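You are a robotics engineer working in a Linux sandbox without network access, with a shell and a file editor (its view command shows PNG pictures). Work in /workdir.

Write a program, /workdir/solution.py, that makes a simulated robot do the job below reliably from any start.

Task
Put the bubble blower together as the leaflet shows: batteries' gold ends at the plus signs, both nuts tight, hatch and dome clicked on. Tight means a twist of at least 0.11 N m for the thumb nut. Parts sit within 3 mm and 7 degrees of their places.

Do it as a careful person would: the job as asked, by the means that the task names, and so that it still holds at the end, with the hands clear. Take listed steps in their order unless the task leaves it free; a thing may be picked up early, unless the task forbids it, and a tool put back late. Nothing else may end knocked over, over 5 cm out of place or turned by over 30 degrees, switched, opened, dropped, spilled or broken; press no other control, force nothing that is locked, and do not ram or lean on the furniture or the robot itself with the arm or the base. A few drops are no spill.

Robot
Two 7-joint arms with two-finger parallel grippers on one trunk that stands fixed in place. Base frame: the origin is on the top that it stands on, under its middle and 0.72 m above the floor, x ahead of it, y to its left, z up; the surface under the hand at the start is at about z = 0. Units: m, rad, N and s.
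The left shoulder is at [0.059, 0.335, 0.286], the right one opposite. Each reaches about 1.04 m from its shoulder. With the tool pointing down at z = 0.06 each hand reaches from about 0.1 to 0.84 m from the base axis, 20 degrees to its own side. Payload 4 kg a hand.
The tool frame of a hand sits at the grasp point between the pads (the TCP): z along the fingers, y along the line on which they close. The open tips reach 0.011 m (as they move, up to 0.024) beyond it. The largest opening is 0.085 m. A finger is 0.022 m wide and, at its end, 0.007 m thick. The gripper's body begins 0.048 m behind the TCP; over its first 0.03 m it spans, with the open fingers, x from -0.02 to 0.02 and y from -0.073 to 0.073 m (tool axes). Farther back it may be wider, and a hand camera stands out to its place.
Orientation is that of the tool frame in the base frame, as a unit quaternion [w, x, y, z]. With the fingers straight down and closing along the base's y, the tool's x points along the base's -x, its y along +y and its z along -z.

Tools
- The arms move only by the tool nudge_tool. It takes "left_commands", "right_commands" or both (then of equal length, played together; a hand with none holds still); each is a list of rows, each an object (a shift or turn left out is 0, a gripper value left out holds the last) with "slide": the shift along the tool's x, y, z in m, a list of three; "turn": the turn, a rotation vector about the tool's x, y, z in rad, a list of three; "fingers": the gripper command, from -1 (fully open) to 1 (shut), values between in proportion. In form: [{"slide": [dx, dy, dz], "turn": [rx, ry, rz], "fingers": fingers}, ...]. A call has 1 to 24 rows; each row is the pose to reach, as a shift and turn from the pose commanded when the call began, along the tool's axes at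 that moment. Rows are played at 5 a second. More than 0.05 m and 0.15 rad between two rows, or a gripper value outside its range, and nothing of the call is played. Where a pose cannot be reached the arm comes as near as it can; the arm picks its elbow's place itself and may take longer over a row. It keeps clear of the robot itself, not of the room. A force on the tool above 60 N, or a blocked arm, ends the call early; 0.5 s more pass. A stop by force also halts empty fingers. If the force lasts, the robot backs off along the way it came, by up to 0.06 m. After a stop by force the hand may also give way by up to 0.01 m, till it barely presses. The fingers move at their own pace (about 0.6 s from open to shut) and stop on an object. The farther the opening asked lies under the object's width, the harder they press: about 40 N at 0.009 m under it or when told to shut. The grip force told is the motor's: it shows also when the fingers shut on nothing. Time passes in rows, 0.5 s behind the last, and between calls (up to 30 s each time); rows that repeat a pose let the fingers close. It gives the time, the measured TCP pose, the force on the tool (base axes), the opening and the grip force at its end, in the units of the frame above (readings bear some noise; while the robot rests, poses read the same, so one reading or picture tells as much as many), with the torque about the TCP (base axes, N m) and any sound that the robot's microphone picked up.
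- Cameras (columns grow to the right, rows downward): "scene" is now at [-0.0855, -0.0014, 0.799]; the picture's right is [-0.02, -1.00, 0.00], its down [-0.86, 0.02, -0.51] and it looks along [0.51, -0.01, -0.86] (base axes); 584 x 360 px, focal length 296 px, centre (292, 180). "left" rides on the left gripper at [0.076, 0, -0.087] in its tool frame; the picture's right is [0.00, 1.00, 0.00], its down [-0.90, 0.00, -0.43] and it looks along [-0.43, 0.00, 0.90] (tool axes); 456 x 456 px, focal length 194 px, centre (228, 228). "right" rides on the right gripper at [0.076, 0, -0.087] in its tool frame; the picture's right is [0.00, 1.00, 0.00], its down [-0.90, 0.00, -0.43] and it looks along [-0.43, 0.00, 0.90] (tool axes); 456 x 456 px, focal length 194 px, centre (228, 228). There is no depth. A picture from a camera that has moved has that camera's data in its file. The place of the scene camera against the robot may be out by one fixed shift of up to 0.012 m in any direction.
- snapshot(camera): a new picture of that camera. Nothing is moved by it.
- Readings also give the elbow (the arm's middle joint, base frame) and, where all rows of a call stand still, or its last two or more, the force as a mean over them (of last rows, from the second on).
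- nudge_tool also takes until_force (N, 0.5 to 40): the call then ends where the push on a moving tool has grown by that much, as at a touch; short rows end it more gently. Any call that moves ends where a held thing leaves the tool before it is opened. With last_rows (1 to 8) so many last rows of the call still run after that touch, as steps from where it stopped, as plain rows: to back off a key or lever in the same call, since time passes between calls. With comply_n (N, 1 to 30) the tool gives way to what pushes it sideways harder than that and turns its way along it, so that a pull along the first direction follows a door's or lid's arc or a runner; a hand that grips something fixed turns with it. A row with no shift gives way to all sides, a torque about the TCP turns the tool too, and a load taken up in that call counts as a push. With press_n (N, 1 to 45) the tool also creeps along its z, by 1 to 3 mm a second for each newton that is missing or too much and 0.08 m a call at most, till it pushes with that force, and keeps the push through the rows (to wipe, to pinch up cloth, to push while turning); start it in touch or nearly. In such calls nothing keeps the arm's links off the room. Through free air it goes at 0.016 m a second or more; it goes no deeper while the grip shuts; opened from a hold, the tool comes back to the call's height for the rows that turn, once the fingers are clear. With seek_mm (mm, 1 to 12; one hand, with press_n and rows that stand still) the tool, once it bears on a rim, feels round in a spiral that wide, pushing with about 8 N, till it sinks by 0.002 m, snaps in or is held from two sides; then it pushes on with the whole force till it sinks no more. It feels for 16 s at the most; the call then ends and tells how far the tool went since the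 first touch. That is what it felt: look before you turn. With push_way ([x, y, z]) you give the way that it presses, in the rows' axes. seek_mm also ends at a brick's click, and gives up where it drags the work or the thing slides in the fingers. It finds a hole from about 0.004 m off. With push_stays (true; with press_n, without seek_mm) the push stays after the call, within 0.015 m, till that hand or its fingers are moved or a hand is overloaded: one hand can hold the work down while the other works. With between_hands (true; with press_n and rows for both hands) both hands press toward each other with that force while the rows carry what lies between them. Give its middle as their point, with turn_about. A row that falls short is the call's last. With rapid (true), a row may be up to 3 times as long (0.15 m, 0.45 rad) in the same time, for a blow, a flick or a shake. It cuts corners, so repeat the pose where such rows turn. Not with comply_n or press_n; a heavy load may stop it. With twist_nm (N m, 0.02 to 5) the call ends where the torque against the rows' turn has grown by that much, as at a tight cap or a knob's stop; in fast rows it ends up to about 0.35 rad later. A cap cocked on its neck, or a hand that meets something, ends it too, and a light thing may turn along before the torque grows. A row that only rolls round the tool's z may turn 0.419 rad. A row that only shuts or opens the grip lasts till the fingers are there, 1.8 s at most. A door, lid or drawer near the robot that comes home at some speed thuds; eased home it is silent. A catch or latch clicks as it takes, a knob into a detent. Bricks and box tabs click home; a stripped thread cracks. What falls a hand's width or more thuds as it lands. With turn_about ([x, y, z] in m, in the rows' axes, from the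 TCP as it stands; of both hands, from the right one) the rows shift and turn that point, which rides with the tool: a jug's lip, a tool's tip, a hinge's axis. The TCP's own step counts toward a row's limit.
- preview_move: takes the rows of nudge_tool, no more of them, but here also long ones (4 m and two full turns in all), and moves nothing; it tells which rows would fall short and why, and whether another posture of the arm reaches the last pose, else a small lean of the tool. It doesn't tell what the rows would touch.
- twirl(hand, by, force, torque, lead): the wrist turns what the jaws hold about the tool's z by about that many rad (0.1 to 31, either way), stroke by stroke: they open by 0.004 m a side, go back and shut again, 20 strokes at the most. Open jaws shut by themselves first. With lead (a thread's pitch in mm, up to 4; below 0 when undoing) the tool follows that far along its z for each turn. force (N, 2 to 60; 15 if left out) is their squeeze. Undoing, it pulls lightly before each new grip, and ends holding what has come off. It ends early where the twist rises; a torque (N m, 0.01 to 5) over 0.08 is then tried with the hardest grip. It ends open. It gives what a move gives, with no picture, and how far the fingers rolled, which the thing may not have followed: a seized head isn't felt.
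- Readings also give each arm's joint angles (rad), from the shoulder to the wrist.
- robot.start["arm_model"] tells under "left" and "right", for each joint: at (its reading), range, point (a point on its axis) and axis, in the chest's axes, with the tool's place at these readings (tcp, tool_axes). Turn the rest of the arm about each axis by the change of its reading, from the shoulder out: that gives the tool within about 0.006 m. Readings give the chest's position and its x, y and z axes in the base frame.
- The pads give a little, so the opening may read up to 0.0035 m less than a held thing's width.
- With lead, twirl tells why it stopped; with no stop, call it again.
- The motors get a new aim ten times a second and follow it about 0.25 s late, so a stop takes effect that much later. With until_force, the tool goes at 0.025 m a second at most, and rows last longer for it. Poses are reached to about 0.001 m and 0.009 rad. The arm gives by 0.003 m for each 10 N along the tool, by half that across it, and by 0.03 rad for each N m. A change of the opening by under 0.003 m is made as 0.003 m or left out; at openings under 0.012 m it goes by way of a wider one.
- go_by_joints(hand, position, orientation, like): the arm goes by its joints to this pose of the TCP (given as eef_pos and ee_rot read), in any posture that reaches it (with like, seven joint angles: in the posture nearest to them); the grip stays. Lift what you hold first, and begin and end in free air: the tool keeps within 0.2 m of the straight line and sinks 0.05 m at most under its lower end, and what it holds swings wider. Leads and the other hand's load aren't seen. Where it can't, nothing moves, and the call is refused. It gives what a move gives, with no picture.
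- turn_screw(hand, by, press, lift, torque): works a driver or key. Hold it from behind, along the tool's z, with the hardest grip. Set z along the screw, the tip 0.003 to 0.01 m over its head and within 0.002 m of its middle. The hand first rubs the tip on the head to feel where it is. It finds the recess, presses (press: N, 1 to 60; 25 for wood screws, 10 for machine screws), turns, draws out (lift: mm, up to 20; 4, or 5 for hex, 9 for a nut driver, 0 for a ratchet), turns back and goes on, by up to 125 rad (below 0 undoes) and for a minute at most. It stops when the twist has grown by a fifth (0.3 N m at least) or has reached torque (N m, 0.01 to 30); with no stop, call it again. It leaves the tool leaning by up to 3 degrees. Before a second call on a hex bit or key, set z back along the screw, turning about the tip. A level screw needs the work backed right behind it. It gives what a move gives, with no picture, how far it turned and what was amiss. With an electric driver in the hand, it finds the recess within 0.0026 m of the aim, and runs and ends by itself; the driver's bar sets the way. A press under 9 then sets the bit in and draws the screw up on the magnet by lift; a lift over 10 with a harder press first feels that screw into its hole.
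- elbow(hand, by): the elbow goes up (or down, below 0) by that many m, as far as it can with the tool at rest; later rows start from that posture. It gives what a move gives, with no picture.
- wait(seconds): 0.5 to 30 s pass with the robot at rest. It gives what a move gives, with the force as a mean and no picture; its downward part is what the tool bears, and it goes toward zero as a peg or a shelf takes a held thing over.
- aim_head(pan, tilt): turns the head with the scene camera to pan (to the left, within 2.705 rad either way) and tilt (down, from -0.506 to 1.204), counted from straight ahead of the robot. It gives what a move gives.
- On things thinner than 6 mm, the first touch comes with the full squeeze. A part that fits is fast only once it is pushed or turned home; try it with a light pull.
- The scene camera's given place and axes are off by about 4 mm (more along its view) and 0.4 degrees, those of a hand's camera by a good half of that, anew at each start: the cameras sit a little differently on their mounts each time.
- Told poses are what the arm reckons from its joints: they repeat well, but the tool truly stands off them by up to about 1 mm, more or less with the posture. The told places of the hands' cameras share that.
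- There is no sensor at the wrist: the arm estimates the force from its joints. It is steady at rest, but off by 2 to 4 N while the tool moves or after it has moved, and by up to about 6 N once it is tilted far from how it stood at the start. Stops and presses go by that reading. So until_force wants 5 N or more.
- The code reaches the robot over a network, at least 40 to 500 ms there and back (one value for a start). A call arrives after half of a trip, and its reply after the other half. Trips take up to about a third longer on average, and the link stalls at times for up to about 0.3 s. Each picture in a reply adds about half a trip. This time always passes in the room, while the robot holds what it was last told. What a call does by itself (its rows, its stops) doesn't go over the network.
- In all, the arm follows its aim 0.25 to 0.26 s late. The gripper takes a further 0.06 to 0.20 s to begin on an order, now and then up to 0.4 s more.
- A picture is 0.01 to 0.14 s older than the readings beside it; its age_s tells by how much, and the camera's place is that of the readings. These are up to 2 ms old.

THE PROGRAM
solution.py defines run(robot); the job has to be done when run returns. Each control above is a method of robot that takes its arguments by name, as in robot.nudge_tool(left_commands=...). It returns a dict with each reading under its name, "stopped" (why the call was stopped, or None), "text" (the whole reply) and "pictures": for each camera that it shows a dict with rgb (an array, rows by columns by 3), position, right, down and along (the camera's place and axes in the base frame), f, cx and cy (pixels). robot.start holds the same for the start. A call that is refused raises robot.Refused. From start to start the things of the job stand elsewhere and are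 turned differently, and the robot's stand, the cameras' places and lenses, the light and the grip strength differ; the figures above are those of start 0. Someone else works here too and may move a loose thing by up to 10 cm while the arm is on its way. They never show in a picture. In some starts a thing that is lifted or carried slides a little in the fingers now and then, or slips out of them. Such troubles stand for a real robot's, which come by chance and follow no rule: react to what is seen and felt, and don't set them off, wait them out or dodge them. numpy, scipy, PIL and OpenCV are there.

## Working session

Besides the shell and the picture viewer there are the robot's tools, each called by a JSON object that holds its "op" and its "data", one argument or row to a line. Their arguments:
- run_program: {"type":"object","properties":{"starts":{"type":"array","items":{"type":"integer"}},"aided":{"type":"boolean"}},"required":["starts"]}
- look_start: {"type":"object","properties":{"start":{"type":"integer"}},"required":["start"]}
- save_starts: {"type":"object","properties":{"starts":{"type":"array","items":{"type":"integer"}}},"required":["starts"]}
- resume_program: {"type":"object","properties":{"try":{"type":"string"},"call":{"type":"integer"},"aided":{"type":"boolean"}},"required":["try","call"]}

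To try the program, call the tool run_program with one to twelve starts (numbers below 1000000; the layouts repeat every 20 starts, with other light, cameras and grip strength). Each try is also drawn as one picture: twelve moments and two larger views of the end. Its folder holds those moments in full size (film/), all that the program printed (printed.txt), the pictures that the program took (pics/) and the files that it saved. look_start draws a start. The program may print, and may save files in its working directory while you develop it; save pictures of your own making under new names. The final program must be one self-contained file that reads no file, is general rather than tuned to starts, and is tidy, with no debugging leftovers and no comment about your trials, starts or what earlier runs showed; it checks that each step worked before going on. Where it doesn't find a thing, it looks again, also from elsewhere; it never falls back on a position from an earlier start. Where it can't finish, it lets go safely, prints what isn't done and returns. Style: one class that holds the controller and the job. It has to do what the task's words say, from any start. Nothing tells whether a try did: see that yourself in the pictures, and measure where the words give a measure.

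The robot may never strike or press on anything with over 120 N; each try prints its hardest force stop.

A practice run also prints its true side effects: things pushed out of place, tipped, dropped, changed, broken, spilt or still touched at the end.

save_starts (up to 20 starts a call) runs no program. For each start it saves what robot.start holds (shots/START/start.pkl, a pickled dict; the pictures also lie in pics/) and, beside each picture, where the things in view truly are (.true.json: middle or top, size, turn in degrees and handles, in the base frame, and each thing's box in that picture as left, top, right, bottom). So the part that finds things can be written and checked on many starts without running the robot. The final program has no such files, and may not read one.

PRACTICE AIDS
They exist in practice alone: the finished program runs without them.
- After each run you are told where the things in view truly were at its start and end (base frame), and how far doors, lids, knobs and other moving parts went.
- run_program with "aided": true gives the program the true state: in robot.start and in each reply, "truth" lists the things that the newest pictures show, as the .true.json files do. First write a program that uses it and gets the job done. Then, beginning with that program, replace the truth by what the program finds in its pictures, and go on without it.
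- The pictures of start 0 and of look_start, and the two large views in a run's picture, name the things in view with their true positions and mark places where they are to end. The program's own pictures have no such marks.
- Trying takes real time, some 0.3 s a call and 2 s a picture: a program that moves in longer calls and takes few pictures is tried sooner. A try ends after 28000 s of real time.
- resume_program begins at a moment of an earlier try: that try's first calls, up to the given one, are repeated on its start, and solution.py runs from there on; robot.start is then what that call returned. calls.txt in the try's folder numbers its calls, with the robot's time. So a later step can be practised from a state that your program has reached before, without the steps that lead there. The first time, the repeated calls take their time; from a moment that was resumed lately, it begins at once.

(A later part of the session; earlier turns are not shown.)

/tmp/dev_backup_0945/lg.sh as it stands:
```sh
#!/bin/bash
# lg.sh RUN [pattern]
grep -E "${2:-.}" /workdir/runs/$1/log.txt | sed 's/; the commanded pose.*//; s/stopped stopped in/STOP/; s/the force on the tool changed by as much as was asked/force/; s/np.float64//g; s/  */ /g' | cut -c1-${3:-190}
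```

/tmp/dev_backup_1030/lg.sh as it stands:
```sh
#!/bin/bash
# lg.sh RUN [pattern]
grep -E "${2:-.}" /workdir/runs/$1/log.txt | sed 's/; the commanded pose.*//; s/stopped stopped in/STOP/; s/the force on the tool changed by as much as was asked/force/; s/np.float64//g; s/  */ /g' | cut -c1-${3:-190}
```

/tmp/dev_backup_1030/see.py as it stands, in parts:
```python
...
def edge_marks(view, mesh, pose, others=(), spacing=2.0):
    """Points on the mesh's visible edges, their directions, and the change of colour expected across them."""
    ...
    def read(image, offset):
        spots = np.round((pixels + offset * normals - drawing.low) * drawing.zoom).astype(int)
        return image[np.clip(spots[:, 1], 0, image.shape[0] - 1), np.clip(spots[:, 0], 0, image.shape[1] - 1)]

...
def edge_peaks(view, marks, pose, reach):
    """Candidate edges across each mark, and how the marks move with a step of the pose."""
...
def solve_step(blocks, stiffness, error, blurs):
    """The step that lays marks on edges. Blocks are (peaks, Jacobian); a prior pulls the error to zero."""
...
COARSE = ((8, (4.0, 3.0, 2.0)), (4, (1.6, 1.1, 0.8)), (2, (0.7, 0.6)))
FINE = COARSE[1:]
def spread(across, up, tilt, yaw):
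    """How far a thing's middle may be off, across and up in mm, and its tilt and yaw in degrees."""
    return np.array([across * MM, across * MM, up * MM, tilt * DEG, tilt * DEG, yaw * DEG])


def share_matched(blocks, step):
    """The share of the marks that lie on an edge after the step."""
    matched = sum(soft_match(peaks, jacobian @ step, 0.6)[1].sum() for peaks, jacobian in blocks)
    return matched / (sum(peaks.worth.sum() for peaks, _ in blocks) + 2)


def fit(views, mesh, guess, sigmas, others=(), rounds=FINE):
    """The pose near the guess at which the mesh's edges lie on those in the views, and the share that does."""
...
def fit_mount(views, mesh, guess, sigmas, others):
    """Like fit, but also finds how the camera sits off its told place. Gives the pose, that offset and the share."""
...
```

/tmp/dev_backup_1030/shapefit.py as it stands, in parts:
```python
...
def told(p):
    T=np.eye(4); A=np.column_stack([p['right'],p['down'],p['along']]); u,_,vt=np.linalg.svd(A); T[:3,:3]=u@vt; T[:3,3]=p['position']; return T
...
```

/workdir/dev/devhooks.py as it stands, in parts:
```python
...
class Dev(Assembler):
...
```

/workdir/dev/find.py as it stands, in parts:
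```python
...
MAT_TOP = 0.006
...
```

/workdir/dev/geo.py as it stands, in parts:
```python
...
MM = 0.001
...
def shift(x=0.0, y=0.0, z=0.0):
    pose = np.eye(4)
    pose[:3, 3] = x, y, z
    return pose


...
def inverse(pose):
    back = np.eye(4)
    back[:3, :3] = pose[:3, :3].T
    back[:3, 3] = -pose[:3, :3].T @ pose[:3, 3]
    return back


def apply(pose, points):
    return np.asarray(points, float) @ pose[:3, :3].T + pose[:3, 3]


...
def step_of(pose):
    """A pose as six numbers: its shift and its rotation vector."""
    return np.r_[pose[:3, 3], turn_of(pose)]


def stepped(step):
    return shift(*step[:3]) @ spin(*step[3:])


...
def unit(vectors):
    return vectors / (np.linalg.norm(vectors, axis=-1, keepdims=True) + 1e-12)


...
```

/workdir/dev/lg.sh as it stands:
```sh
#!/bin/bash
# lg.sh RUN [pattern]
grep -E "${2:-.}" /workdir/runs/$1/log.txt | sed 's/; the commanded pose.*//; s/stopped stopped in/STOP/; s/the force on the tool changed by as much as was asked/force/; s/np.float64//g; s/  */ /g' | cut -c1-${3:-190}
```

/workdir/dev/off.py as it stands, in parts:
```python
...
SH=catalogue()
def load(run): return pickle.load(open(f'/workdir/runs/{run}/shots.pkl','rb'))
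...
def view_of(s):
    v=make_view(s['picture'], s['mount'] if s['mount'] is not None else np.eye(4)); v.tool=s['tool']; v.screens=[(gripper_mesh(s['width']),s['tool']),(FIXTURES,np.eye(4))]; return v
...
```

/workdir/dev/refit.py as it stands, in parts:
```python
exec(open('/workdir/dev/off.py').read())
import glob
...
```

```bash
cd /workdir; for r in 026_start20{1,3,7} 026_start21{4,8,9}; do echo "#### $r"; dev/lg.sh $r 'mount|cal body|find body|twirl' 200; done; sed -n '/== switch/,$p' runs/026_start201/log.txt | head -50 | cut -c1-170
```

```text
#### 026_start201
[30|22] find body ('[511.6 41.1 5.6] yaw 179.8 tilt 0.2', 0.77)
[49|30] mount right 4 [ 3.2 -3.6 -2.3] yaw 0.0 tilt 0.7 0.56
[49|30] cal body #13/4 [509.7 43. 6. ] yaw 179.7 tilt 0.4
[118|54] find body ('[511.8 47.8 5.3] yaw 179.8 tilt 0.9', 0.73)
[371|220] find body ('[509. 44.4 5.7] yaw -180.0 tilt 0.6', 0.76)
#### 026_start203
[24|22] find body ('[544.7 106. 3. ] yaw 96.8 tilt 0.4', 0.72)
[40|30] mount right 4 [-0.1 2.3 -2.3] yaw -0.2 tilt 0.5 0.74
[40|30] cal body #13/4 [546.9 103.5 5.8] yaw 96.8 tilt 0.2
[475|316] mount left 4 [-0.2 -0.6 4.4] yaw 0.0 tilt 0.3 0.76
[475|316] cal body #121/4 [548.1 103.6 6. ] yaw 96.4 tilt 0.1
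[582|349] twirl 31 0.08 {'fingers rolled': 17.802, 'strokes': 6} None [497. 1.3 75.7] yaw -54.3 tilt 0.6
[582|350] find body ('[551.7 107.7 7.5] yaw 96.0 tilt 0.4', 0.7)
[643|351] twirl 31 0.08 {'fingers rolled': 12.566, 'strokes': 5} None [496.4 1.1 75. ] yaw -54.6 tilt 0.6
[694|353] twirl 31 0.08 {'fingers rolled': 6.964, 'strokes': 5} the twist at the wrist rose to the torque asked for [495.6 1.6 75.1] yaw 122.8 tilt 0.6
[706|355] twirl 0.4 0.15 {'fingers rolled': 0.035, 'strokes': 2} the twist at the wrist rose to the torque asked for [495.2 1.8 75.2] yaw 114.7 tilt 0.8
[786|372] twirl 31 0.08 {'fingers rolled': 15.533, 'strokes': 6} None [493.9 175.9 74.1] yaw -48.9 tilt 0.6
[859|374] twirl 31 0.08 {'fingers rolled': 15.708, 'strokes': 6} None [494.1 178.9 72.2] yaw -49.2 tilt 0.7
[908|376] twirl 31 0.08 {'fingers rolled': 6.301, 'strokes': 5} the twist at the wrist rose to the torque asked for [494.3 179.2 70.9] yaw 117.7 tilt 0.8
[919|378] twirl 0.4 0.15 {'fingers rolled': 0.035, 'strokes': 2} the twist at the wrist rose to the torque asked for [494.1 179.4 71. ] yaw 110.4 tilt 0.9
#### 026_start207
[31|24] find body ('[509.3 47.9 10.2] yaw -179.9 tilt 0.2', 0.77)
[51|32] mount right 4 [-3.2 -1.9 3.7] yaw 0.1 tilt 0.2 0.77
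[51|32] cal body #13/4 [510. 44.4 6.4] yaw 179.9 tilt 0.2
[609|363] mount left 4 [ 1.1 -2.3 -1.2] yaw 0.0 tilt 0.1 0.69
[609|363] cal body #133/4 [511.9 47.5 6.1] yaw -179.9 tilt 0.1
[844|452] twirl 31 0.08 {'fingers rolled': 13.439, 'strokes': 5} None [614.9 -19. 76.4] yaw -20.1 tilt 0.4
[917|454] twirl 31 0.08 {'fingers rolled': 15.882, 'strokes': 6} None [616.9 -17.4 75.4] yaw -30.7 tilt 0.4
[917|455] find body ('[538.1 60.7 6.3] yaw 160.4 tilt 2.6', 0.21)
#### 026_start214
[23|22] find body ('[543.4 94.3 5.8] yaw -74.4 tilt 0.1', 0.76)
[40|31] mount right 4 [ 0.7 0.1 -1.2] yaw -0.0 tilt 0.1 0.74
[40|31] cal body #13/4 [543.9 94.6 6.4] yaw -74.5 tilt 0.5
[180|115] mount left 4 [-0.1 1.4 -4.2] yaw 0.2 tilt 0.2 0.74
[180|115] cal body #48/4 [544.8 93.2 5.5] yaw -75.2 tilt 0.2
[565|351] twirl 31 0.08 {'fingers rolled': 15.533, 'strokes': 6} None [582.9 212.8 73.1] yaw -35.2 tilt 0.9
[565|352] find body ('[524.1 148.1 3.8] yaw 79.9 tilt 0.5', 0.24)
#### 026_start218
[30|24] find body ('[562. 106.8 3.1] yaw 102.9 tilt 0.2', 0.74)
[45|32] mount right 4 [-2.9 -2. -4.9] yaw 0.1 tilt 0.2 0.77
[45|32] cal body #13/4 [559.2 103. 6.2] yaw 102.7 tilt 0.0
[416|312] mount left 4 [-2.5 -0.6 -4. ] yaw -0.1 tilt 0.3 0.67
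[416|312] cal body #119/4 [561.7 103. 6. ] yaw 102.4 tilt 0.1
[525|345] twirl 31 0.08 {'fingers rolled': 17.802, 'strokes': 6} None [518.8 -7.8 73.8] yaw -48.8 tilt 0.5
[596|347] twirl 31 0.08 {'fingers rolled': 15.708, 'strokes': 6} None [517.7 -5.8 72.3] yaw -49.0 tilt 0.4
[596|348] find body ('[565.2 106. 7.8] yaw 99.3 tilt 0.6', 0.66)
[634|349] twirl 31 0.08 {'fingers rolled': 3.822, 'strokes': 4} the twist at the wrist rose to the torque asked for [517.5 -5. 71.2] yaw 131.7 tilt 1.1
[647|351] twirl 0.4 0.15 {'fingers rolled': 0.017, 'strokes': 2} the twist at the wrist rose to the torque asked for [517.2 -4.9 71.1] yaw 120.3 tilt 1.2
[727|368] twirl 31 0.08 {'fingers rolled': 16.057, 'strokes': 6} None [503.2 170.9 74.2] yaw -44.4 tilt 0.4
[798|370] twirl 31 0.08 {'fingers rolled': 15.708, 'strokes': 6} None [503.7 172.5 72.7] yaw -44.7 tilt 1.1
[837|372] twirl 31 0.08 {'fingers rolled': 5.62, 'strokes': 4} the twist at the wrist rose to the torque asked for [503.8 173.6 72.5] yaw 35.5 tilt 1.0
[850|374] twirl 0.4 0.15 {'fingers rolled': 0.017, 'strokes': 2} the twist at the wrist rose to the torque asked for [503.5 173.1 72.3] yaw 20.7 tilt 1.2
#### 026_start219
[29|22] find body ('[519.1 69.4 5.3] yaw -74.7 tilt 0.2', 0.72)
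[46|30] mount right 4 [-0.5 -1.2 -3.4] yaw -0.0 tilt 0.1 0.74
[46|30] cal body #13/4 [516.7 69.1 7.1] yaw -74.8 tilt 0.0
[404|283] mount left 4 [-1.8 -1.9 0. ] yaw 0.1 tilt 0.2 0.72
[404|283] cal body #110/4 [518.7 69.5 5.7] yaw -75.4 tilt 0.2
[516|316] twirl 31 0.08 {'fingers rolled': 17.977, 'strokes': 6} None [556.6 187. 74.4] yaw -24.5 tilt 0.9
[588|318] twirl 31 0.08 {'fingers rolled': 15.882, 'strokes': 6} None [558.6 188.8 73.3] yaw -34.3 tilt 1.2
[624|320] twirl 31 0.08 {'fingers rolled': 3.368, 'strokes': 4} the twist at the wrist rose to the torque asked for [559. 189.7 73.8] yaw 107.7 tilt 1.6
[636|322] twirl 0.4 0.15 {'fingers rolled': 0.017, 'strokes': 2} the twist at the wrist rose to the torque asked for [559.2 190.1 73.4] yaw 101.4 tilt 1.8
[716|339] twirl 31 0.08 {'fingers rolled': 15.01, 'strokes': 6} None [593.7 20.9 73.6] yaw -37.6 tilt 0.2
[789|341] twirl 31 0.08 {'fingers rolled': 15.708, 'strokes': 6} None [593.6 20.8 71.9] yaw -37.7 tilt 0.2
[839|343] twirl 31 0.08 {'fingers rolled': 6.51, 'strokes': 5} the twist at the wrist rose to the torque asked for [594.2 21.7 70.5] yaw 106.6 tilt 0.7
[851|345] twirl 0.4 0.15 {'fingers rolled': 0.017, 'strokes': 2} the twist at the wrist rose to the torque asked for [594.3 21.9 70.3] yaw 98.1 tilt 0.8
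[49|30] == switch ('right', 3.0, 'direct', 0.014, '[126.7  54.5  42.5] yaw -178.7 tilt 0.0')
[82|32] offset [-0.8 -0.8  0.6] [ 0.2  0.2 -0. ]
[82|32]    look switch #14/1 [127.9  60.4   6. ] yaw -89.5 tilt 0.2 0.81
[87|35] offset [-0.7 -0.7  0.6] [-0.3 -0.1  0.2]
[87|35]    near switch #15/2 [128.1  60.2   5.9] yaw -89.2 tilt 0.2 0.83
[89|37] offset [-0.8 -0.7  0.6] [-0.3 -0.1 -0.2]
[89|37]    held switch #16/1 [128.5  61.1   5.9] yaw -89.4 tilt 0.2 0.53
[89|37] width 0.0119 0.012 42.7 in hand [ 0.3 -0.2  0.2] yaw -0.3 tilt 0.2
[95|40] offset [-0.9 -0.8  0.6] [0.2 0.9 0.2]
[95|40]    load switch #17/1 [573.7  47.1  61.5] yaw -179.3 tilt 0.8 0.48 1.61
[95|40] LOAD SHIFTED
[95|40] spot [519.8 100.2  42.7] yaw 89.4 tilt 0.0 -> [520. 100.   6.] yaw 179.6 tilt 0.0
[95|40] elbow [ 0.98  1.08  0.9   1.01 -0.78  1.35 -1.82] True
[106|45] CHECKPOINT 0 switch cpu 53
[110|48] offset [-0.8 -0.4  0.6] [-0.1  0.1 -0.2]
[112|50] offset [-0.9 -0.4  0.6] [ 0.1 -0.  -0.2]
[115|52] offset [-0.8 -0.4  0.5] [-0.1 -0.   0.1]
[118|54] offset [-0.9 -0.4  0.5] [-0.2  0.1 -0.4]
[118|54]    body body #21/1 [511.8  45.2   7. ] yaw 179.2 tilt 0.7 0.43 [-1.9 -3.   0.7] yaw -0.3 tilt 0.2
[118|54] find body ('[511.8  47.8   5.3] yaw 179.8 tilt 0.9', 0.73)
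[118|54]    confirm nut #20/2 [320.7 -72.7   4.8] yaw -177.8 tilt 0.3 0.79 0.8919879 [-1.7 -5.8 -1.3] yaw 0.6 tilt 0.3
[118|54]    found switch #21/4 [522.9 103.7   6. ] yaw -1.2 tilt 0.0 0.75 117 [(99, 180), (99, 180)] None err [ 0.9  1.7 -0.9] true tilt 0 yaw 180.0
[118|54] CHECKPOINT 0 switch cpu 57
[118|54] == switch ('right', 2.7, 'direct', 0.014, '[522.9 103.7  44.3] yaw 178.8 tilt 0.0')
[126|56] offset [-1.  -0.3  0.4] [-0.2 -0.1 -0.1]
[126|56]    look switch #22/1 [521.8 104.6   6. ] yaw -0.9 tilt 0.3 0.76
[130|59] offset [-1.1 -0.4  0.3] [-0.5 -0.2  0.3]
[130|59]    near switch #23/2 [521.7 104.6   5.9] yaw -0.7 tilt 0.5 0.79
[132|61] offset [-1.3 -0.4  0.4] [ 0.3 -0.3 -0.1]
[132|61]    held switch #24/1 [521.5 104.2   5.9] yaw 0.3 tilt 0.4 0.61
[132|61] width 0.0205 0.02 43.4 in hand [-0.  -0.1  0.1] yaw -1.0 tilt 0.5
[135|64] offset [-1.2 -0.6  0.4] [ 0.9 -0.2  0.4]
[135|64]    load switch #25/1 [545.9  21.9  61.2] yaw 0.1 tilt 0.8 0.62 0.69
[135|64]    body body #25/1 [511.2  49.5   7.2] yaw 179.7 tilt 0.8 0.78 [ 0.6 -1.8  1.9] yaw -0.2 tilt 0.4
[138|66] offset [-0.8 -0.7  0.5] [-0.2  0.1  0.4]
[138|66]    load switch #26/1 [574.4  22.5  21.4] yaw -0.7 tilt 1.0 0.59 0.94
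[138|66]    body body #26/2 [511.3  49.3   7.5] yaw 179.7 tilt 0.8 0.76 [-0.1  0.2  0.2] yaw 0.0 tilt 0.2
[141|67] stopped stopped in row 5 (right hand): the force on the tool changed by as much as was asked; the commanded pose now lies on the row's line, as far along as the 
[141|67] insert [0. 0.] tool [ 0.66 -0.63 -8.62] [-0.4, -1.5, 1.5]
[142|69] offset [-0.9 -0.6  0.7] [ 0.1  0.2 -0.4]
[142|69]    load switch #27/1 [574.6  22.   21.5] yaw -0.7 tilt 0.7 0.61 0.83
[142|69]    body body #27/1 [511.4  49.4   7.7] yaw 179.7 tilt 0.9 0.76 [-0.1 -0.1  0.2] yaw 0.0 tilt 0.1
[145|70] stopped stopped in row 5 (right hand): the force on the tool changed by as much as was asked; the commanded pose now lies on the row's line, as far along as the 
[145|70] insert [0. 0.] tool [ 0.73 -0.29 -7.98] [-0.4, -0.9, 0.6]
[146|72] offset [-0.9 -0.5  0.5] [ 0.1 -0.1 -0.2]
[146|72]    load switch #28/1 [575.1  21.6  22.4] yaw -0.2 tilt 0.8 0.65 0.6
[146|72]    body body #28/1 [511.6  49.    7.8] yaw 179.7 tilt 0.8 0.76 [-0.3  0.4  0.1] yaw 0.0 tilt 0.1
[149|73] stopped stopped in row 5 (right hand): the force on the tool changed by as much as was asked; the commanded pose now lies on the row's line, as far along as the 
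[149|73] insert [0.0006 0.    ] tool [ 0.59  0.28 -6.54] [-0.2, -1.6, -0.9]
[150|75] offset [-0.8 -0.6  0.4] [-0.  -0.3 -0.5]
```

```bash
cd /workdir; cat /tmp/g3_1.txt | awk '{print}' | cut -c1-250 | grep -E 'NO |UNHELP|NOROUTE|Error|Trace| -1 ' | head -40; wc -l /tmp/g3_1.txt; grep -c "'direct" /tmp/g3_1.txt
```

```text
111 tank [ 0.38 -0.16] tilt 180 gap 17 2 ['r w34 gap14 lean 45->45 rel 90 drop 0 rest 90 c39 0+1s NOROUTE', 'r w34 gap14 lean 15->60 rel 15 drop -0 rest 0 c10 0+1s', 'direct left 6.3 0.1s']
150 /tmp/g3_1.txt
150
```

```bash
cd /workdir; awk '{ if ($0 ~ /tilt 0 /) next; print }' /tmp/g3_1.txt | cut -c5-240 | sed "s/'//g; s/ [0-9]*+[0-9]*s//g; s/gap14 //g" | sort -k1,1 | awk '!seen[$1 $2 substr($0,index($0,"tilt"),8)]++' | head -70
```

```text
battery [ 0.19 -0.15] tilt 90 gap 11 1 [r w14 lean 45->33 rel 12 drop -0 rest 0 c9, direct right 3.5 0.1s]
battery [0.18 0.21] tilt 90 gap 54 1 [r w14 lean 45->33 rel 12 drop 0 rest 0 c8, direct right 2.5 0.1s]
battery [0.21 0.03] tilt 90 gap 69 1 [r w14 lean 45->33 rel 12 drop 0 rest 0 c9, direct right 2.4 0.0s]
battery [0.4  0.17] tilt 90 gap 18 1 [r w14 lean 45->33 rel 12 drop 0 rest 0 c9, direct right 2.4 0.0s]
battery [0.67 0.05] tilt 90 gap 38 1 [r w14 lean 45->33 rel 12 drop -0 rest 0 c8, direct right 2.4 0.1s]
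dome [ 0.19 -0.12] tilt 90 gap 66 1 [r w33 lean 45->36 rel 9 drop 0 rest 0 c10, direct right 2.1 0.5s]
dome [0.28 0.02] tilt 90 gap 105 1 [r w33 lean 45->33 rel 12 drop 0 rest 0 c10, direct right 1.2 0.2s]
dome [0.33 0.  ] tilt 90 gap 130 1 [l w33 lean 30->45 rel 15 drop -0 rest 0 c12, direct left 1.1 0.3s]
dome [0.35 0.07] tilt 90 gap 56 1 [r w33 lean 30->45 rel 15 drop 0 rest 0 c10, direct right 0.9 0.2s]
dome [0.39 0.08] tilt 90 gap 53 1 [r w33 lean 45->36 rel 9 drop 0 rest 0 c10, direct right 0.8 0.2s]
fan [ 0.27 -0.15] tilt 180 gap 17 1 [r w44 lean 45->60 rel 75 drop -0 rest 0 c21, direct right 1.5 0.6s]
fan [0.19 0.12] tilt 180 gap 4 1 [r w44 lean 60->45 rel 75 drop -0 rest 0 c21, direct right 1.2 0.5s]
fan [0.31 0.06] tilt 180 gap 28 1 [r w44 lean 45->60 rel 75 drop -0 rest 0 c22, direct right 1.2 0.5s]
hatch [ 0.25 -0.03] tilt 90 gap 148 1 [r w32 lean 45->45 rel 0 drop -0 rest 0 c8, direct right 1.4 0.0s]
hatch [0.2  0.12] tilt 90 gap 17 1 [r w48 lean 15->60 rel 15 drop 0 rest 0 c11, direct right 1.7 0.1s]
hatch [0.29 0.18] tilt 90 gap 16 1 [r w32 lean 45->45 rel 0 drop -0 rest 0 c8, direct right 1.9 0.0s]
large gear [ 0.28 -0.09] tilt 90 gap 24 1 [r w12 lean 21->45 rel 30 drop -0 rest 0 c13, direct right 1.9 0.9s]
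large gear [0.61 0.12] tilt 134 gap 10 1 [r w34 gap7 lean 61->33 rel 42 drop 3 rest 0 c23, direct right 1.3 0.4s]
motor [ 0.36 -0.09] tilt 90 gap 43 1 [r w20 lean 45->42 rel 3 drop -0 rest 0 c8, direct right 2.7 0.0s]
motor [0.18 0.08] tilt 90 gap 42 1 [r w54 lean 30->39 rel 21 drop 0 rest 0 c10, direct left 8.0 0.0s]
motor [0.26 0.08] tilt 90 gap 23 1 [r w20 lean 45->42 rel 3 drop 0 rest 0 c8, direct right 2.9 0.0s]
motor [0.34 0.12] tilt 90 gap 20 1 [r w54 lean 15->60 rel 15 drop -0 rest 0 c10, direct left 7.9 0.0s]
nozzle [ 0.18 -0.15] tilt 1 gap 37 0 [direct left 6.9 0.0s]
nozzle [ 0.21 -0.02] tilt 90 gap 44 1 [r w28 lean 46->45 rel 0 drop -0 rest 1 c9, direct right 3.2 0.0s]
nozzle [ 0.6  -0.06] tilt 53 gap 15 1 [r w28 lean 35->21 rel 0 drop -0 rest 1 c7, direct right 3.5 0.3s]
nozzle [0.25 0.05] tilt 1 gap 80 0 [direct right 3.3 0.2s]
nozzle [0.31 0.01] tilt 53 gap 64 1 [r w28 lean 19->45 rel 6 drop 0 rest 1 c8, direct right 3.5 0.2s]
nut [ 0.15 -0.05] tilt 90 gap 9 1 [r w26 lean 0->57 rel 33 drop 0 rest 0 c12, direct right 1.2 0.2s]
nut [ 0.48 -0.07] tilt 180 gap 17 2 [r w26 lean 30->60 rel 90 drop 0 rest 90 c42, r w26 lean 30->42 rel 18 drop 0 rest 0 c9, direct right 1.3 0.2s]
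nut [0.21 0.05] tilt 90 gap 86 1 [l w26 lean 30->42 rel 18 drop 0 rest 0 c11, direct left 1.7 0.2s]
nut [0.27 0.11] tilt 180 gap 23 2 [r w26 lean 60->30 rel 90 drop 0 rest 90 c40, r w26 lean 45->27 rel 18 drop 0 rest 0 c9, direct right 1.0 0.8s]
nut [0.34 0.04] tilt 90 gap 43 1 [r w26 lean 30->42 rel 18 drop 0 rest 0 c9, direct right 1.3 0.2s]
nut [0.53 0.17] tilt 90 gap 9 1 [r w26 lean 30->57 rel 3 drop 0 rest 0 c10, direct left 5.2 0.1s]
nut [0.64 0.22] tilt 90 gap 59 1 [r w26 lean 30->42 rel 18 drop 0 rest 0 c9, direct left 5.2 0.5s]
nut [0.69 0.16] tilt 90 gap 5 1 [l w26 lean 0->57 rel 33 drop -0 rest 0 c14, direct left 1.3 0.3s]
pump [ 0.16 -0.1 ] tilt 180 gap 16 2 [r w16 lean 45->45 rel 90 drop -0 rest 90 c39, l w16 lean 30->51 rel 9 drop -0 rest 0 c10, direct left 2.3 0.2s]
pump [ 0.21 -0.04] tilt 90 gap 20 1 [r w20 lean 45->45 rel 0 drop -0 rest 0 c9, direct right 2.1 0.1s]
pump [0.18 0.21] tilt 90 gap 46 1 [r w20 lean 15->60 rel 15 drop -0 rest 0 c9, direct right 2.7 0.2s]
pump [0.23 0.12] tilt 90 gap 14 1 [r w20 lean 15->57 rel 18 drop 0 rest 0 c9, direct right 1.8 0.2s]
pump [0.43 0.11] tilt 180 gap 16 2 [r w16 lean 45->45 rel 90 drop 0 rest 90 c39, r w16 lean 45->45 rel 0 drop 0 rest 0 c7, direct right 2.5 0.2s]
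pump [0.47 0.12] tilt 90 gap 11 1 [r w20 lean 15->45 rel 30 drop -0 rest 0 c10, direct right 1.9 0.2s]
pump [0.59 0.19] tilt 90 gap 30 1 [l w20 lean 30->54 rel 6 drop 0 rest 0 c10, direct left 2.2 0.2s]
small gear [ 0.37 -0.05] tilt 180 gap 76 2 [r w24 lean 30->33 rel 117 drop 0 rest 115 c48, r w24 lean 30->48 rel 37 drop 0 rest 0 c13, direct right 1.4 0.4s]
small gear [ 0.38 -0.11] tilt 115 gap 41 1 [r w24 lean 15->60 rel 40 drop -0 rest 0 c16, direct right 1.6 0.4s]
speaker [ 0.2  -0.02] tilt 90 gap 38 1 [l w24 lean 30->60 rel 0 drop -0 rest 0 c11, direct left 2.4 0.4s]
speaker [0.17 0.1 ] tilt 90 gap 39 1 [l w24 lean 30->60 rel 0 drop 0 rest 0 c11, direct left 2.8 0.5s]
speaker [0.2  0.21] tilt 180 gap 15 2 [r w24 lean 45->36 rel 99 drop 0 rest 90 c40, r w24 lean 45->45 rel 0 drop -0 rest 0 c9, direct left 6.7 0.6s]
speaker [0.26 0.06] tilt 90 gap 27 1 [r w24 lean 45->45 rel 0 drop 0 rest 0 c9, direct right 2.4 0.5s]
switch [ 0.16 -0.13] tilt 90 gap 2 1 [l w12 gap4 lean 30->60 rel 0 drop 0 rest 0 c17, direct left 2.8 0.1s]
switch [ 0.26 -0.04] tilt 156 gap 26 2 [r w12 lean 30->36 rel 90 drop 0 rest 90 c37, r w12 lean 45->45 rel 0 drop -0 rest 0 c7, direct left 6.5 0.2s]
switch [0.43 0.12] tilt 90 gap 7 1 [r w20 lean 45->45 rel 0 drop 0 rest 0 c9, direct right 2.2 0.2s]
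switch [0.46 0.21] tilt 90 gap 48 1 [r w20 lean 45->45 rel 0 drop 0 rest 0 c8, direct right 2.5 0.2s]
switch [0.66 0.  ] tilt 156 gap 18 2 [r w12 lean 15->45 rel 96 drop 0 rest 90 c38, r w12 lean 45->45 rel 0 drop -0 rest 0 c7, direct right 2.8 0.2s]
switch [0.66 0.18] tilt 90 gap 21 1 [l w20 lean 45->45 rel 0 drop -0 rest 0 c11, direct left 2.6 0.1s]
tank [ 0.38 -0.16] tilt 180 gap 17 2 [r w34 lean 45->45 rel 90 drop 0 rest 90 c39 NOROUTE, r w34 lean 15->60 rel 15 drop -0 rest 0 c10, direct left 6.3 0.1s]
tank [ 0.42 -0.01] tilt 90 gap 53 1 [r w32 lean 45->45 rel 0 drop -0 rest 0 c7, direct left 6.3 0.1s]
tank [0.18 0.06] tilt 90 gap 31 1 [r w32 lean 45->45 rel 0 drop 0 rest 0 c6, direct right 2.7 0.1s]
tank [0.26 0.02] tilt 90 gap 5 1 [l w32 lean 45->45 rel 0 drop 0 rest 0 c9, direct left 2.5 0.1s]
tank [0.27 0.21] tilt 90 gap 40 1 [r w34 lean 15->45 rel 30 drop 0 rest 0 c9, direct left 6.5 0.3s]
tank [0.4  0.22] tilt 90 gap 20 1 [l w34 lean 45->45 rel 0 drop -0 rest 0 c9, direct left 2.4 0.4s]
trigger [ 0.24 -0.14] tilt 90 gap 19 1 [r w13 gap4 lean 60->30 rel 0 drop -0 rest 0 c20, direct right 4.1 0.5s]
trigger [ 0.37 -0.16] tilt 155 gap 22 2 [r w12 lean 47->48 rel 108 drop -0 rest 90 c54, r w13 lean 1->60 rel 30 drop -0 rest 0 c13, direct right 2.8 0.5s]
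trigger [ 0.68 -0.03] tilt 149 gap 39 1 [l w12 lean 50->45 rel 70 drop -0 rest 0 c23, direct left 2.7 0.5s]
trigger [0.22 0.06] tilt 151 gap 15 1 [l w13 lean 45->60 rel 47 drop -0 rest 0 c21, direct left 3.0 0.5s]
trigger [0.26 0.1 ] tilt 90 gap 21 1 [r w13 lean 1->60 rel 30 drop 0 rest 0 c13, direct right 3.1 0.6s]
trigger [0.67 0.1 ] tilt 151 gap 25 1 [r w13 lean 45->60 rel 47 drop -0 rest 0 c19, direct right 2.6 2.4s]
```

```bash
cd /workdir; cat > /tmp/c1.py <<'E'
exec(open('/workdir/dev/off.py').read())
say=lambda T:Dev.say(None,T)
WIDE=((14,(7.0,5.5,4.0)),)+COARSE[:1]+COARSE
def fit_mount2(views, mesh, guess, others):
    rows, gaps = [np.diag([0,0,3.0,0.1,0.1,0.1])], [np.zeros(6)]
    for view in views:
        view.camera = view.told
        pose, share = fit([view], mesh, guess, spread(8, 5, 0.7, 2), others, WIDE)
        weight = 1 if share > 0.55 else 0.01
        rows.append(weight * np.hstack([np.eye(3), -view.told[:3, :3]]))
        gaps.append(weight * (apply(pose, mesh.middle) - apply(guess, mesh.middle)))
        S.append(round(share,2))
    start = np.linalg.lstsq(np.vstack(rows), np.hstack(gaps))[0]
    pose, mount = shift(*start[:3]) @ guess, np.r_[start[3:], 0, 0, 0]
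    stiffness = np.diag(np.r_[spread(8, 0.3, 0.1, 2), spread(2.5, 2.5, 0.3, 0.3)] ** -2)
    for reach, blurs in COARSE + FINE:
        blocks = []
        for view in views:
            view.camera = view.told @ stepped(mount)
            marks = edge_marks(view, mesh, pose, others)
            if len(marks.worth) > 8:
                peaks = edge_peaks(view, marks, pose, reach)
                blocks.append((peaks, np.hstack([peaks.by_pose, peaks.by_camera])))
        step = solve_step(blocks, stiffness, np.r_[step_of(inverse(guess) @ pose), mount], blurs)
        pose, mount = pose @ stepped(step[:6]), mount + step[6:]
    return pose, stepped(mount), share_matched(blocks, step)
rng=np.random.default_rng(0)
for st in (201,203,207,214,218,219):
    D=load(f'026_start{st}')
    for f in [f for f in D['fits'] if f['label']=='cal']:
        oth=[(SH[a],p) for a,p in f['others'] if a]
        for k in range(3):
            m=rng.normal(size=3); m=np.zeros(3) if k==0 else 5*MM*unit(m); g=np.zeros(2) if k==0 else 6*MM*unit(rng.normal(size=2))
            vs=[]
            for n in f['views']:
                s=dict(D['shots'][n]); s['mount']=None; v=view_of(s); v.told=v.told@shift(*m); vs.append(v)
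            guess=shift(*g,MAT_TOP-f['pose'][2,3])@f['pose']
            S=[]; t0=time.time()
            pose,mt,share=fit_mount2(vs,SH['body'],guess,oth); t1=time.time()
            p0,m0,s0=fit_mount(vs,SH['body'],guess,spread(4,0.3,0.1,2),oth)
            print(st,k,say(pose),(step_of(shift(*m)@mt)*[1e3,1e3,1e3,57.3,57.3,57.3]).round(1),round(share,2),S,'old',round(s0,2),round(t1-t0,1))
E
python /tmp/c1.py
```

```text
201 0 [510.   45.9   5.9] yaw -179.9 tilt 0.1 [ 5.2 -1.5 -1.2 -0.  -0.  -0.2] 0.77 [0.78, 0.78, 0.75, 0.78] old 0.77 1.2
201 1 [510.   45.9   5.8] yaw -179.9 tilt 0.1 [ 5.2 -1.5 -1.1 -0.  -0.  -0.2] 0.77 [0.78, 0.78, 0.75, 0.72] old 0.71 1.1
201 2 [510.   45.9   5.9] yaw -179.9 tilt 0.1 [ 5.2 -1.5 -1.2 -0.1 -0.  -0.2] 0.77 [0.78, 0.78, 0.35, 0.37] old 0.55 1.2
203 0 [546.9 103.5   5.8] yaw 96.8 tilt 0.2 [-0.1  2.3 -2.4 -0.2 -0.4 -0.2] 0.74 [0.73, 0.73, 0.75, 0.75] old 0.74 1.3
203 1 [546.9 103.5   5.8] yaw 96.8 tilt 0.2 [-0.1  2.3 -2.3 -0.2 -0.4 -0.2] 0.74 [0.73, 0.73, 0.75, 0.75] old 0.6 1.3
203 2 [546.9 103.5   5.8] yaw 96.8 tilt 0.3 [-0.1  2.3 -2.4 -0.2 -0.4 -0.2] 0.74 [0.73, 0.73, 0.75, 0.75] old 0.55 1.4
203 0 [548.1 103.6   6. ] yaw 96.4 tilt 0.2 [-0.2 -0.7  4.4 -0.3 -0.1  0. ] 0.76 [0.69, 0.73, 0.75, 0.74] old 0.76 1.5
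203 1 [542.5 101.5   5.7] yaw 96.5 tilt 0.5 [ 1.3 -4.9  0.1 -0.3 -0.5 -0.3] 0.48 [0.52, 0.68, 0.41, 0.47] old 0.34 1.5
203 2 [548.1 103.6   6. ] yaw 96.4 tilt 0.2 [-0.2 -0.6  4.3 -0.3 -0.1  0. ] 0.76 [0.65, 0.69, 0.57, 0.45] old 0.46 1.5
207 0 [510.   44.4   6.4] yaw 179.9 tilt 0.2 [-3.2 -1.9  3.7 -0.1 -0.2  0.1] 0.77 [0.79, 0.78, 0.75, 0.78] old 0.77 1.1
207 1 [510.   44.4   6.4] yaw 179.9 tilt 0.2 [-3.1 -1.9  3.7 -0.  -0.2  0.1] 0.77 [0.79, 0.78, 0.42, 0.36] old 0.56 1.2
207 2 [510.   44.4   6.3] yaw 179.9 tilt 0.2 [-3.1 -1.9  3.7 -0.  -0.2  0.1] 0.77 [0.7, 0.51, 0.75, 0.78] old 0.58 1.2
207 0 [511.9  47.6   6.1] yaw -179.9 tilt 0.1 [ 1.1 -2.3 -1.2 -0.1  0.   0. ] 0.69 [0.68, 0.68, 0.71, 0.69] old 0.69 1.4
207 1 [511.9  47.6   6.1] yaw -179.9 tilt 0.1 [ 1.1 -2.2 -1.2 -0.1  0.   0. ] 0.69 [0.56, 0.46, 0.68, 0.67] old 0.55 1.4
207 2 [511.9  47.6   6. ] yaw -179.9 tilt 0.1 [ 1.1 -2.3 -1.2 -0.1  0.   0. ] 0.69 [0.59, 0.67, 0.72, 0.68] old 0.62 1.4
214 0 [543.9  94.6   6.4] yaw -74.5 tilt 0.6 [ 0.6  0.1 -1.2  0.1  0.1 -0. ] 0.74 [0.78, 0.77, 0.77, 0.77] old 0.74 1.2
214 1 [543.9  94.6   6.3] yaw -74.5 tilt 0.6 [ 0.6  0.  -1.2  0.   0.1 -0. ] 0.74 [0.78, 0.77, 0.77, 0.77] old 0.72 1.4
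214 2 [543.8  94.6   6.4] yaw -74.5 tilt 0.6 [ 0.6  0.2 -1.3  0.1  0.1 -0. ] 0.74 [0.78, 0.77, 0.77, 0.77] old 0.57 1.3
214 0 [544.8  93.2   5.5] yaw -75.2 tilt 0.2 [-0.1  1.4 -4.2 -0.1 -0.   0.2] 0.74 [0.74, 0.74, 0.75, 0.77] old 0.74 1.3
214 1 [544.7  93.2   5.6] yaw -75.2 tilt 0.2 [-0.1  1.4 -4.3 -0.2 -0.   0.2] 0.74 [0.73, 0.74, 0.75, 0.77] old 0.5 1.2
214 2 [544.8  93.2   5.5] yaw -75.2 tilt 0.2 [-0.1  1.5 -4.2 -0.1 -0.   0.2] 0.74 [0.75, 0.74, 0.75, 0.76] old 0.6 1.3
218 0 [559.2 102.9   6.2] yaw 102.7 tilt 0.0 [-2.9 -2.  -4.9 -0.2 -0.   0.1] 0.77 [0.77, 0.78, 0.79, 0.78] old 0.77 1.2
218 1 [559.2 102.9   6.2] yaw 102.7 tilt 0.0 [-2.9 -1.9 -4.9 -0.2 -0.   0.1] 0.77 [0.35, 0.46, 0.79, 0.78] old 0.53 1.3
218 2 [559.2 102.9   6.1] yaw 102.7 tilt 0.0 [-2.9 -2.  -4.9 -0.2 -0.   0.1] 0.77 [0.44, 0.5, 0.79, 0.78] old 0.54 1.3
218 0 [561.7 103.    6. ] yaw 102.4 tilt 0.2 [-2.5 -0.6 -4.  -0.1  0.2 -0.1] 0.67 [0.59, 0.64, 0.7, 0.7] old 0.67 1.5
218 1 [561.7 103.    6. ] yaw 102.4 tilt 0.2 [-2.5 -0.7 -4.  -0.2  0.2 -0.1] 0.67 [0.59, 0.65, 0.66, 0.69] old 0.67 1.5
218 2 [561.7 103.    6. ] yaw 102.4 tilt 0.2 [-2.5 -0.6 -3.9 -0.1  0.2 -0.1] 0.67 [0.4, 0.44, 0.67, 0.66] old 0.53 1.5
219 0 [516.7  69.1   7.1] yaw -74.8 tilt 0.0 [-0.5 -1.2 -3.4 -0.1 -0.  -0. ] 0.74 [0.75, 0.75, 0.76, 0.76] old 0.74 1.2
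219 1 [514.   67.7   6. ] yaw -74.8 tilt 0.2 [-1.   1.3 -1.5 -0.1  0.   0.1] 0.57 [0.42, 0.38, 0.76, 0.76] old 0.54 1.3
219 2 [516.7  69.1   7.1] yaw -74.8 tilt 0.0 [-0.6 -1.3 -3.4 -0.1 -0.   0. ] 0.74 [0.75, 0.75, 0.76, 0.76] old 0.74 1.2
219 0 [518.7  69.5   5.7] yaw -75.4 tilt 0.3 [-1.9 -1.9  0.  -0.1  0.1  0.1] 0.72 [0.7, 0.69, 0.74, 0.73] old 0.72 1.5
219 1 [518.7  69.5   5.7] yaw -75.4 tilt 0.3 [-1.8 -1.9  0.1 -0.1  0.1  0.1] 0.72 [0.64, 0.65, 0.53, 0.58] old 0.5 1.6
219 2 [518.7  69.5   5.7] yaw -75.4 tilt 0.3 [-1.9 -1.9  0.  -0.1  0.1  0.1] 0.72 [0.66, 0.66, 0.7, 0.68] old 0.72 1.5
```

```bash
cd /workdir && ls -la dev && wc -l dev/*.py && cat dev/mk.py
```

```text
total 260
drwxr-xr-x 2 agent agent  4096 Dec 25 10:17 .
drwxr-xr-x 7 agent agent  4096 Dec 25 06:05 ..
-rw-r--r-- 1 agent agent  8110 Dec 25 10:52 arm.py
-rw-r--r-- 1 agent agent  1455 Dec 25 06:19 ba0.py
-rw-r--r-- 1 agent agent  5492 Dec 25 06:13 base.py
-rw-r--r-- 1 agent agent  6490 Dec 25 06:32 body.pkl
-rw-r--r-- 1 agent agent  8759 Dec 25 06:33 body2.pkl
-rw-r--r-- 1 agent agent  9030 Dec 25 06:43 body3.pkl
-rw-r--r-- 1 agent agent   709 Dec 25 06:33 c_cover.py
-rw-r--r-- 1 agent agent  1024 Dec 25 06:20 comp.py
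-rw-r--r-- 1 agent agent  5345 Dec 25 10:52 devhooks.py
-rw-r--r-- 1 agent agent   908 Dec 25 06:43 f_body.py
-rw-r--r-- 1 agent agent  1293 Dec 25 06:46 f_fing.py
-rw-r--r-- 1 agent agent  2293 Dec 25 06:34 f_parts.py
-rw-r--r-- 1 agent agent 20114 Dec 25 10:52 find.py
-rw-r--r-- 1 agent agent  6146 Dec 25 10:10 geo.py
-rw-r--r-- 1 agent agent  3882 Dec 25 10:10 grips.py
-rw-r--r-- 1 agent agent 41299 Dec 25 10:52 job.py
-rwxr-xr-x 1 agent agent   252 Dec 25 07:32 lg.sh
-rw-r--r-- 1 agent agent   176 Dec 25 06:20 m004.npy
-rw-r--r-- 1 agent agent  1028 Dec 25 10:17 mk.py
-rw-r--r-- 1 agent agent  2232 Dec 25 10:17 off.py
-rw-r--r-- 1 agent agent  1724 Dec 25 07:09 ov.py
-rw-r--r-- 1 agent agent  8743 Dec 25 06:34 pshapes.py
-rw-r--r-- 1 agent agent  2257 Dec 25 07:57 refit.py
-rw-r--r-- 1 agent agent 12938 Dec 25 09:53 see.py
-rw-r--r-- 1 agent agent  3844 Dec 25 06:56 shapefit.py
-rw-r--r-- 1 agent agent 11995 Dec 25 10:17 shapes.py
-rw-r--r-- 1 agent agent   639 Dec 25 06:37 t0.py
-rw-r--r-- 1 agent agent   965 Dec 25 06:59 t1.py
-rw-r--r-- 1 agent agent  1810 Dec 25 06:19 util.py
-rw-r--r-- 1 agent agent  4492 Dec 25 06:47 x1.py
-rw-r--r-- 1 agent agent  4737 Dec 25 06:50 x2.py
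   170 dev/arm.py
    27 dev/ba0.py
   123 dev/base.py
    12 dev/c_cover.py
    21 dev/comp.py
    84 dev/devhooks.py
    13 dev/f_body.py
    23 dev/f_fing.py
    31 dev/f_parts.py
   367 dev/find.py
   167 dev/geo.py
    66 dev/grips.py
   755 dev/job.py
    17 dev/mk.py
    34 dev/off.py
    29 dev/ov.py
    79 dev/pshapes.py
    35 dev/refit.py
   246 dev/see.py
    58 dev/shapefit.py
   203 dev/shapes.py
    14 dev/t0.py
    20 dev/t1.py
    32 dev/util.py
    79 dev/x1.py
    85 dev/x2.py
  2790 total
"""mk.py dev [truth] [resume=RUN:CALL] [stop=N] [exp=FILE]   |   mk.py final"""
import sys, pickle, re, os
os.chdir('/workdir')
mods=[m for m in ('geo','shapes','see','find','arm','grips','job') if os.path.exists(f'dev/{m}.py')]
src=''.join(open(f'dev/{m}.py').read() for m in mods)
opt=dict(a.partition('=')[::2] for a in sys.argv[2:])
if sys.argv[1]=='final':
    src=''.join(l for l in src.splitlines(True) if not l.rstrip().endswith('# dev'))
    src=open('dev/head.py').read()+src+open('dev/tail.py').read()
else:
    res=None
    if 'resume' in opt:
        run,call=opt['resume'].split(':'); res=(run,int(call),max((k,v) for k,v in pickle.load(open(f'runs/{run}/shots.pkl','rb'))['checkpoints'].items() if k<=int(call))[1])
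    src+=f"\nQUICK={'quick' in opt}\nRESUME={res!r}\nSTOP={opt.get('stop',99)}\nEXPERIMENT={'exp' in opt}\n"+open('dev/devhooks.py').read()
    if 'exp' in opt: src+=open(opt['exp']).read()
compile(src,'solution.py','exec')
open('solution.py','w').write(src); print(len(src.splitlines()),'lines')
```

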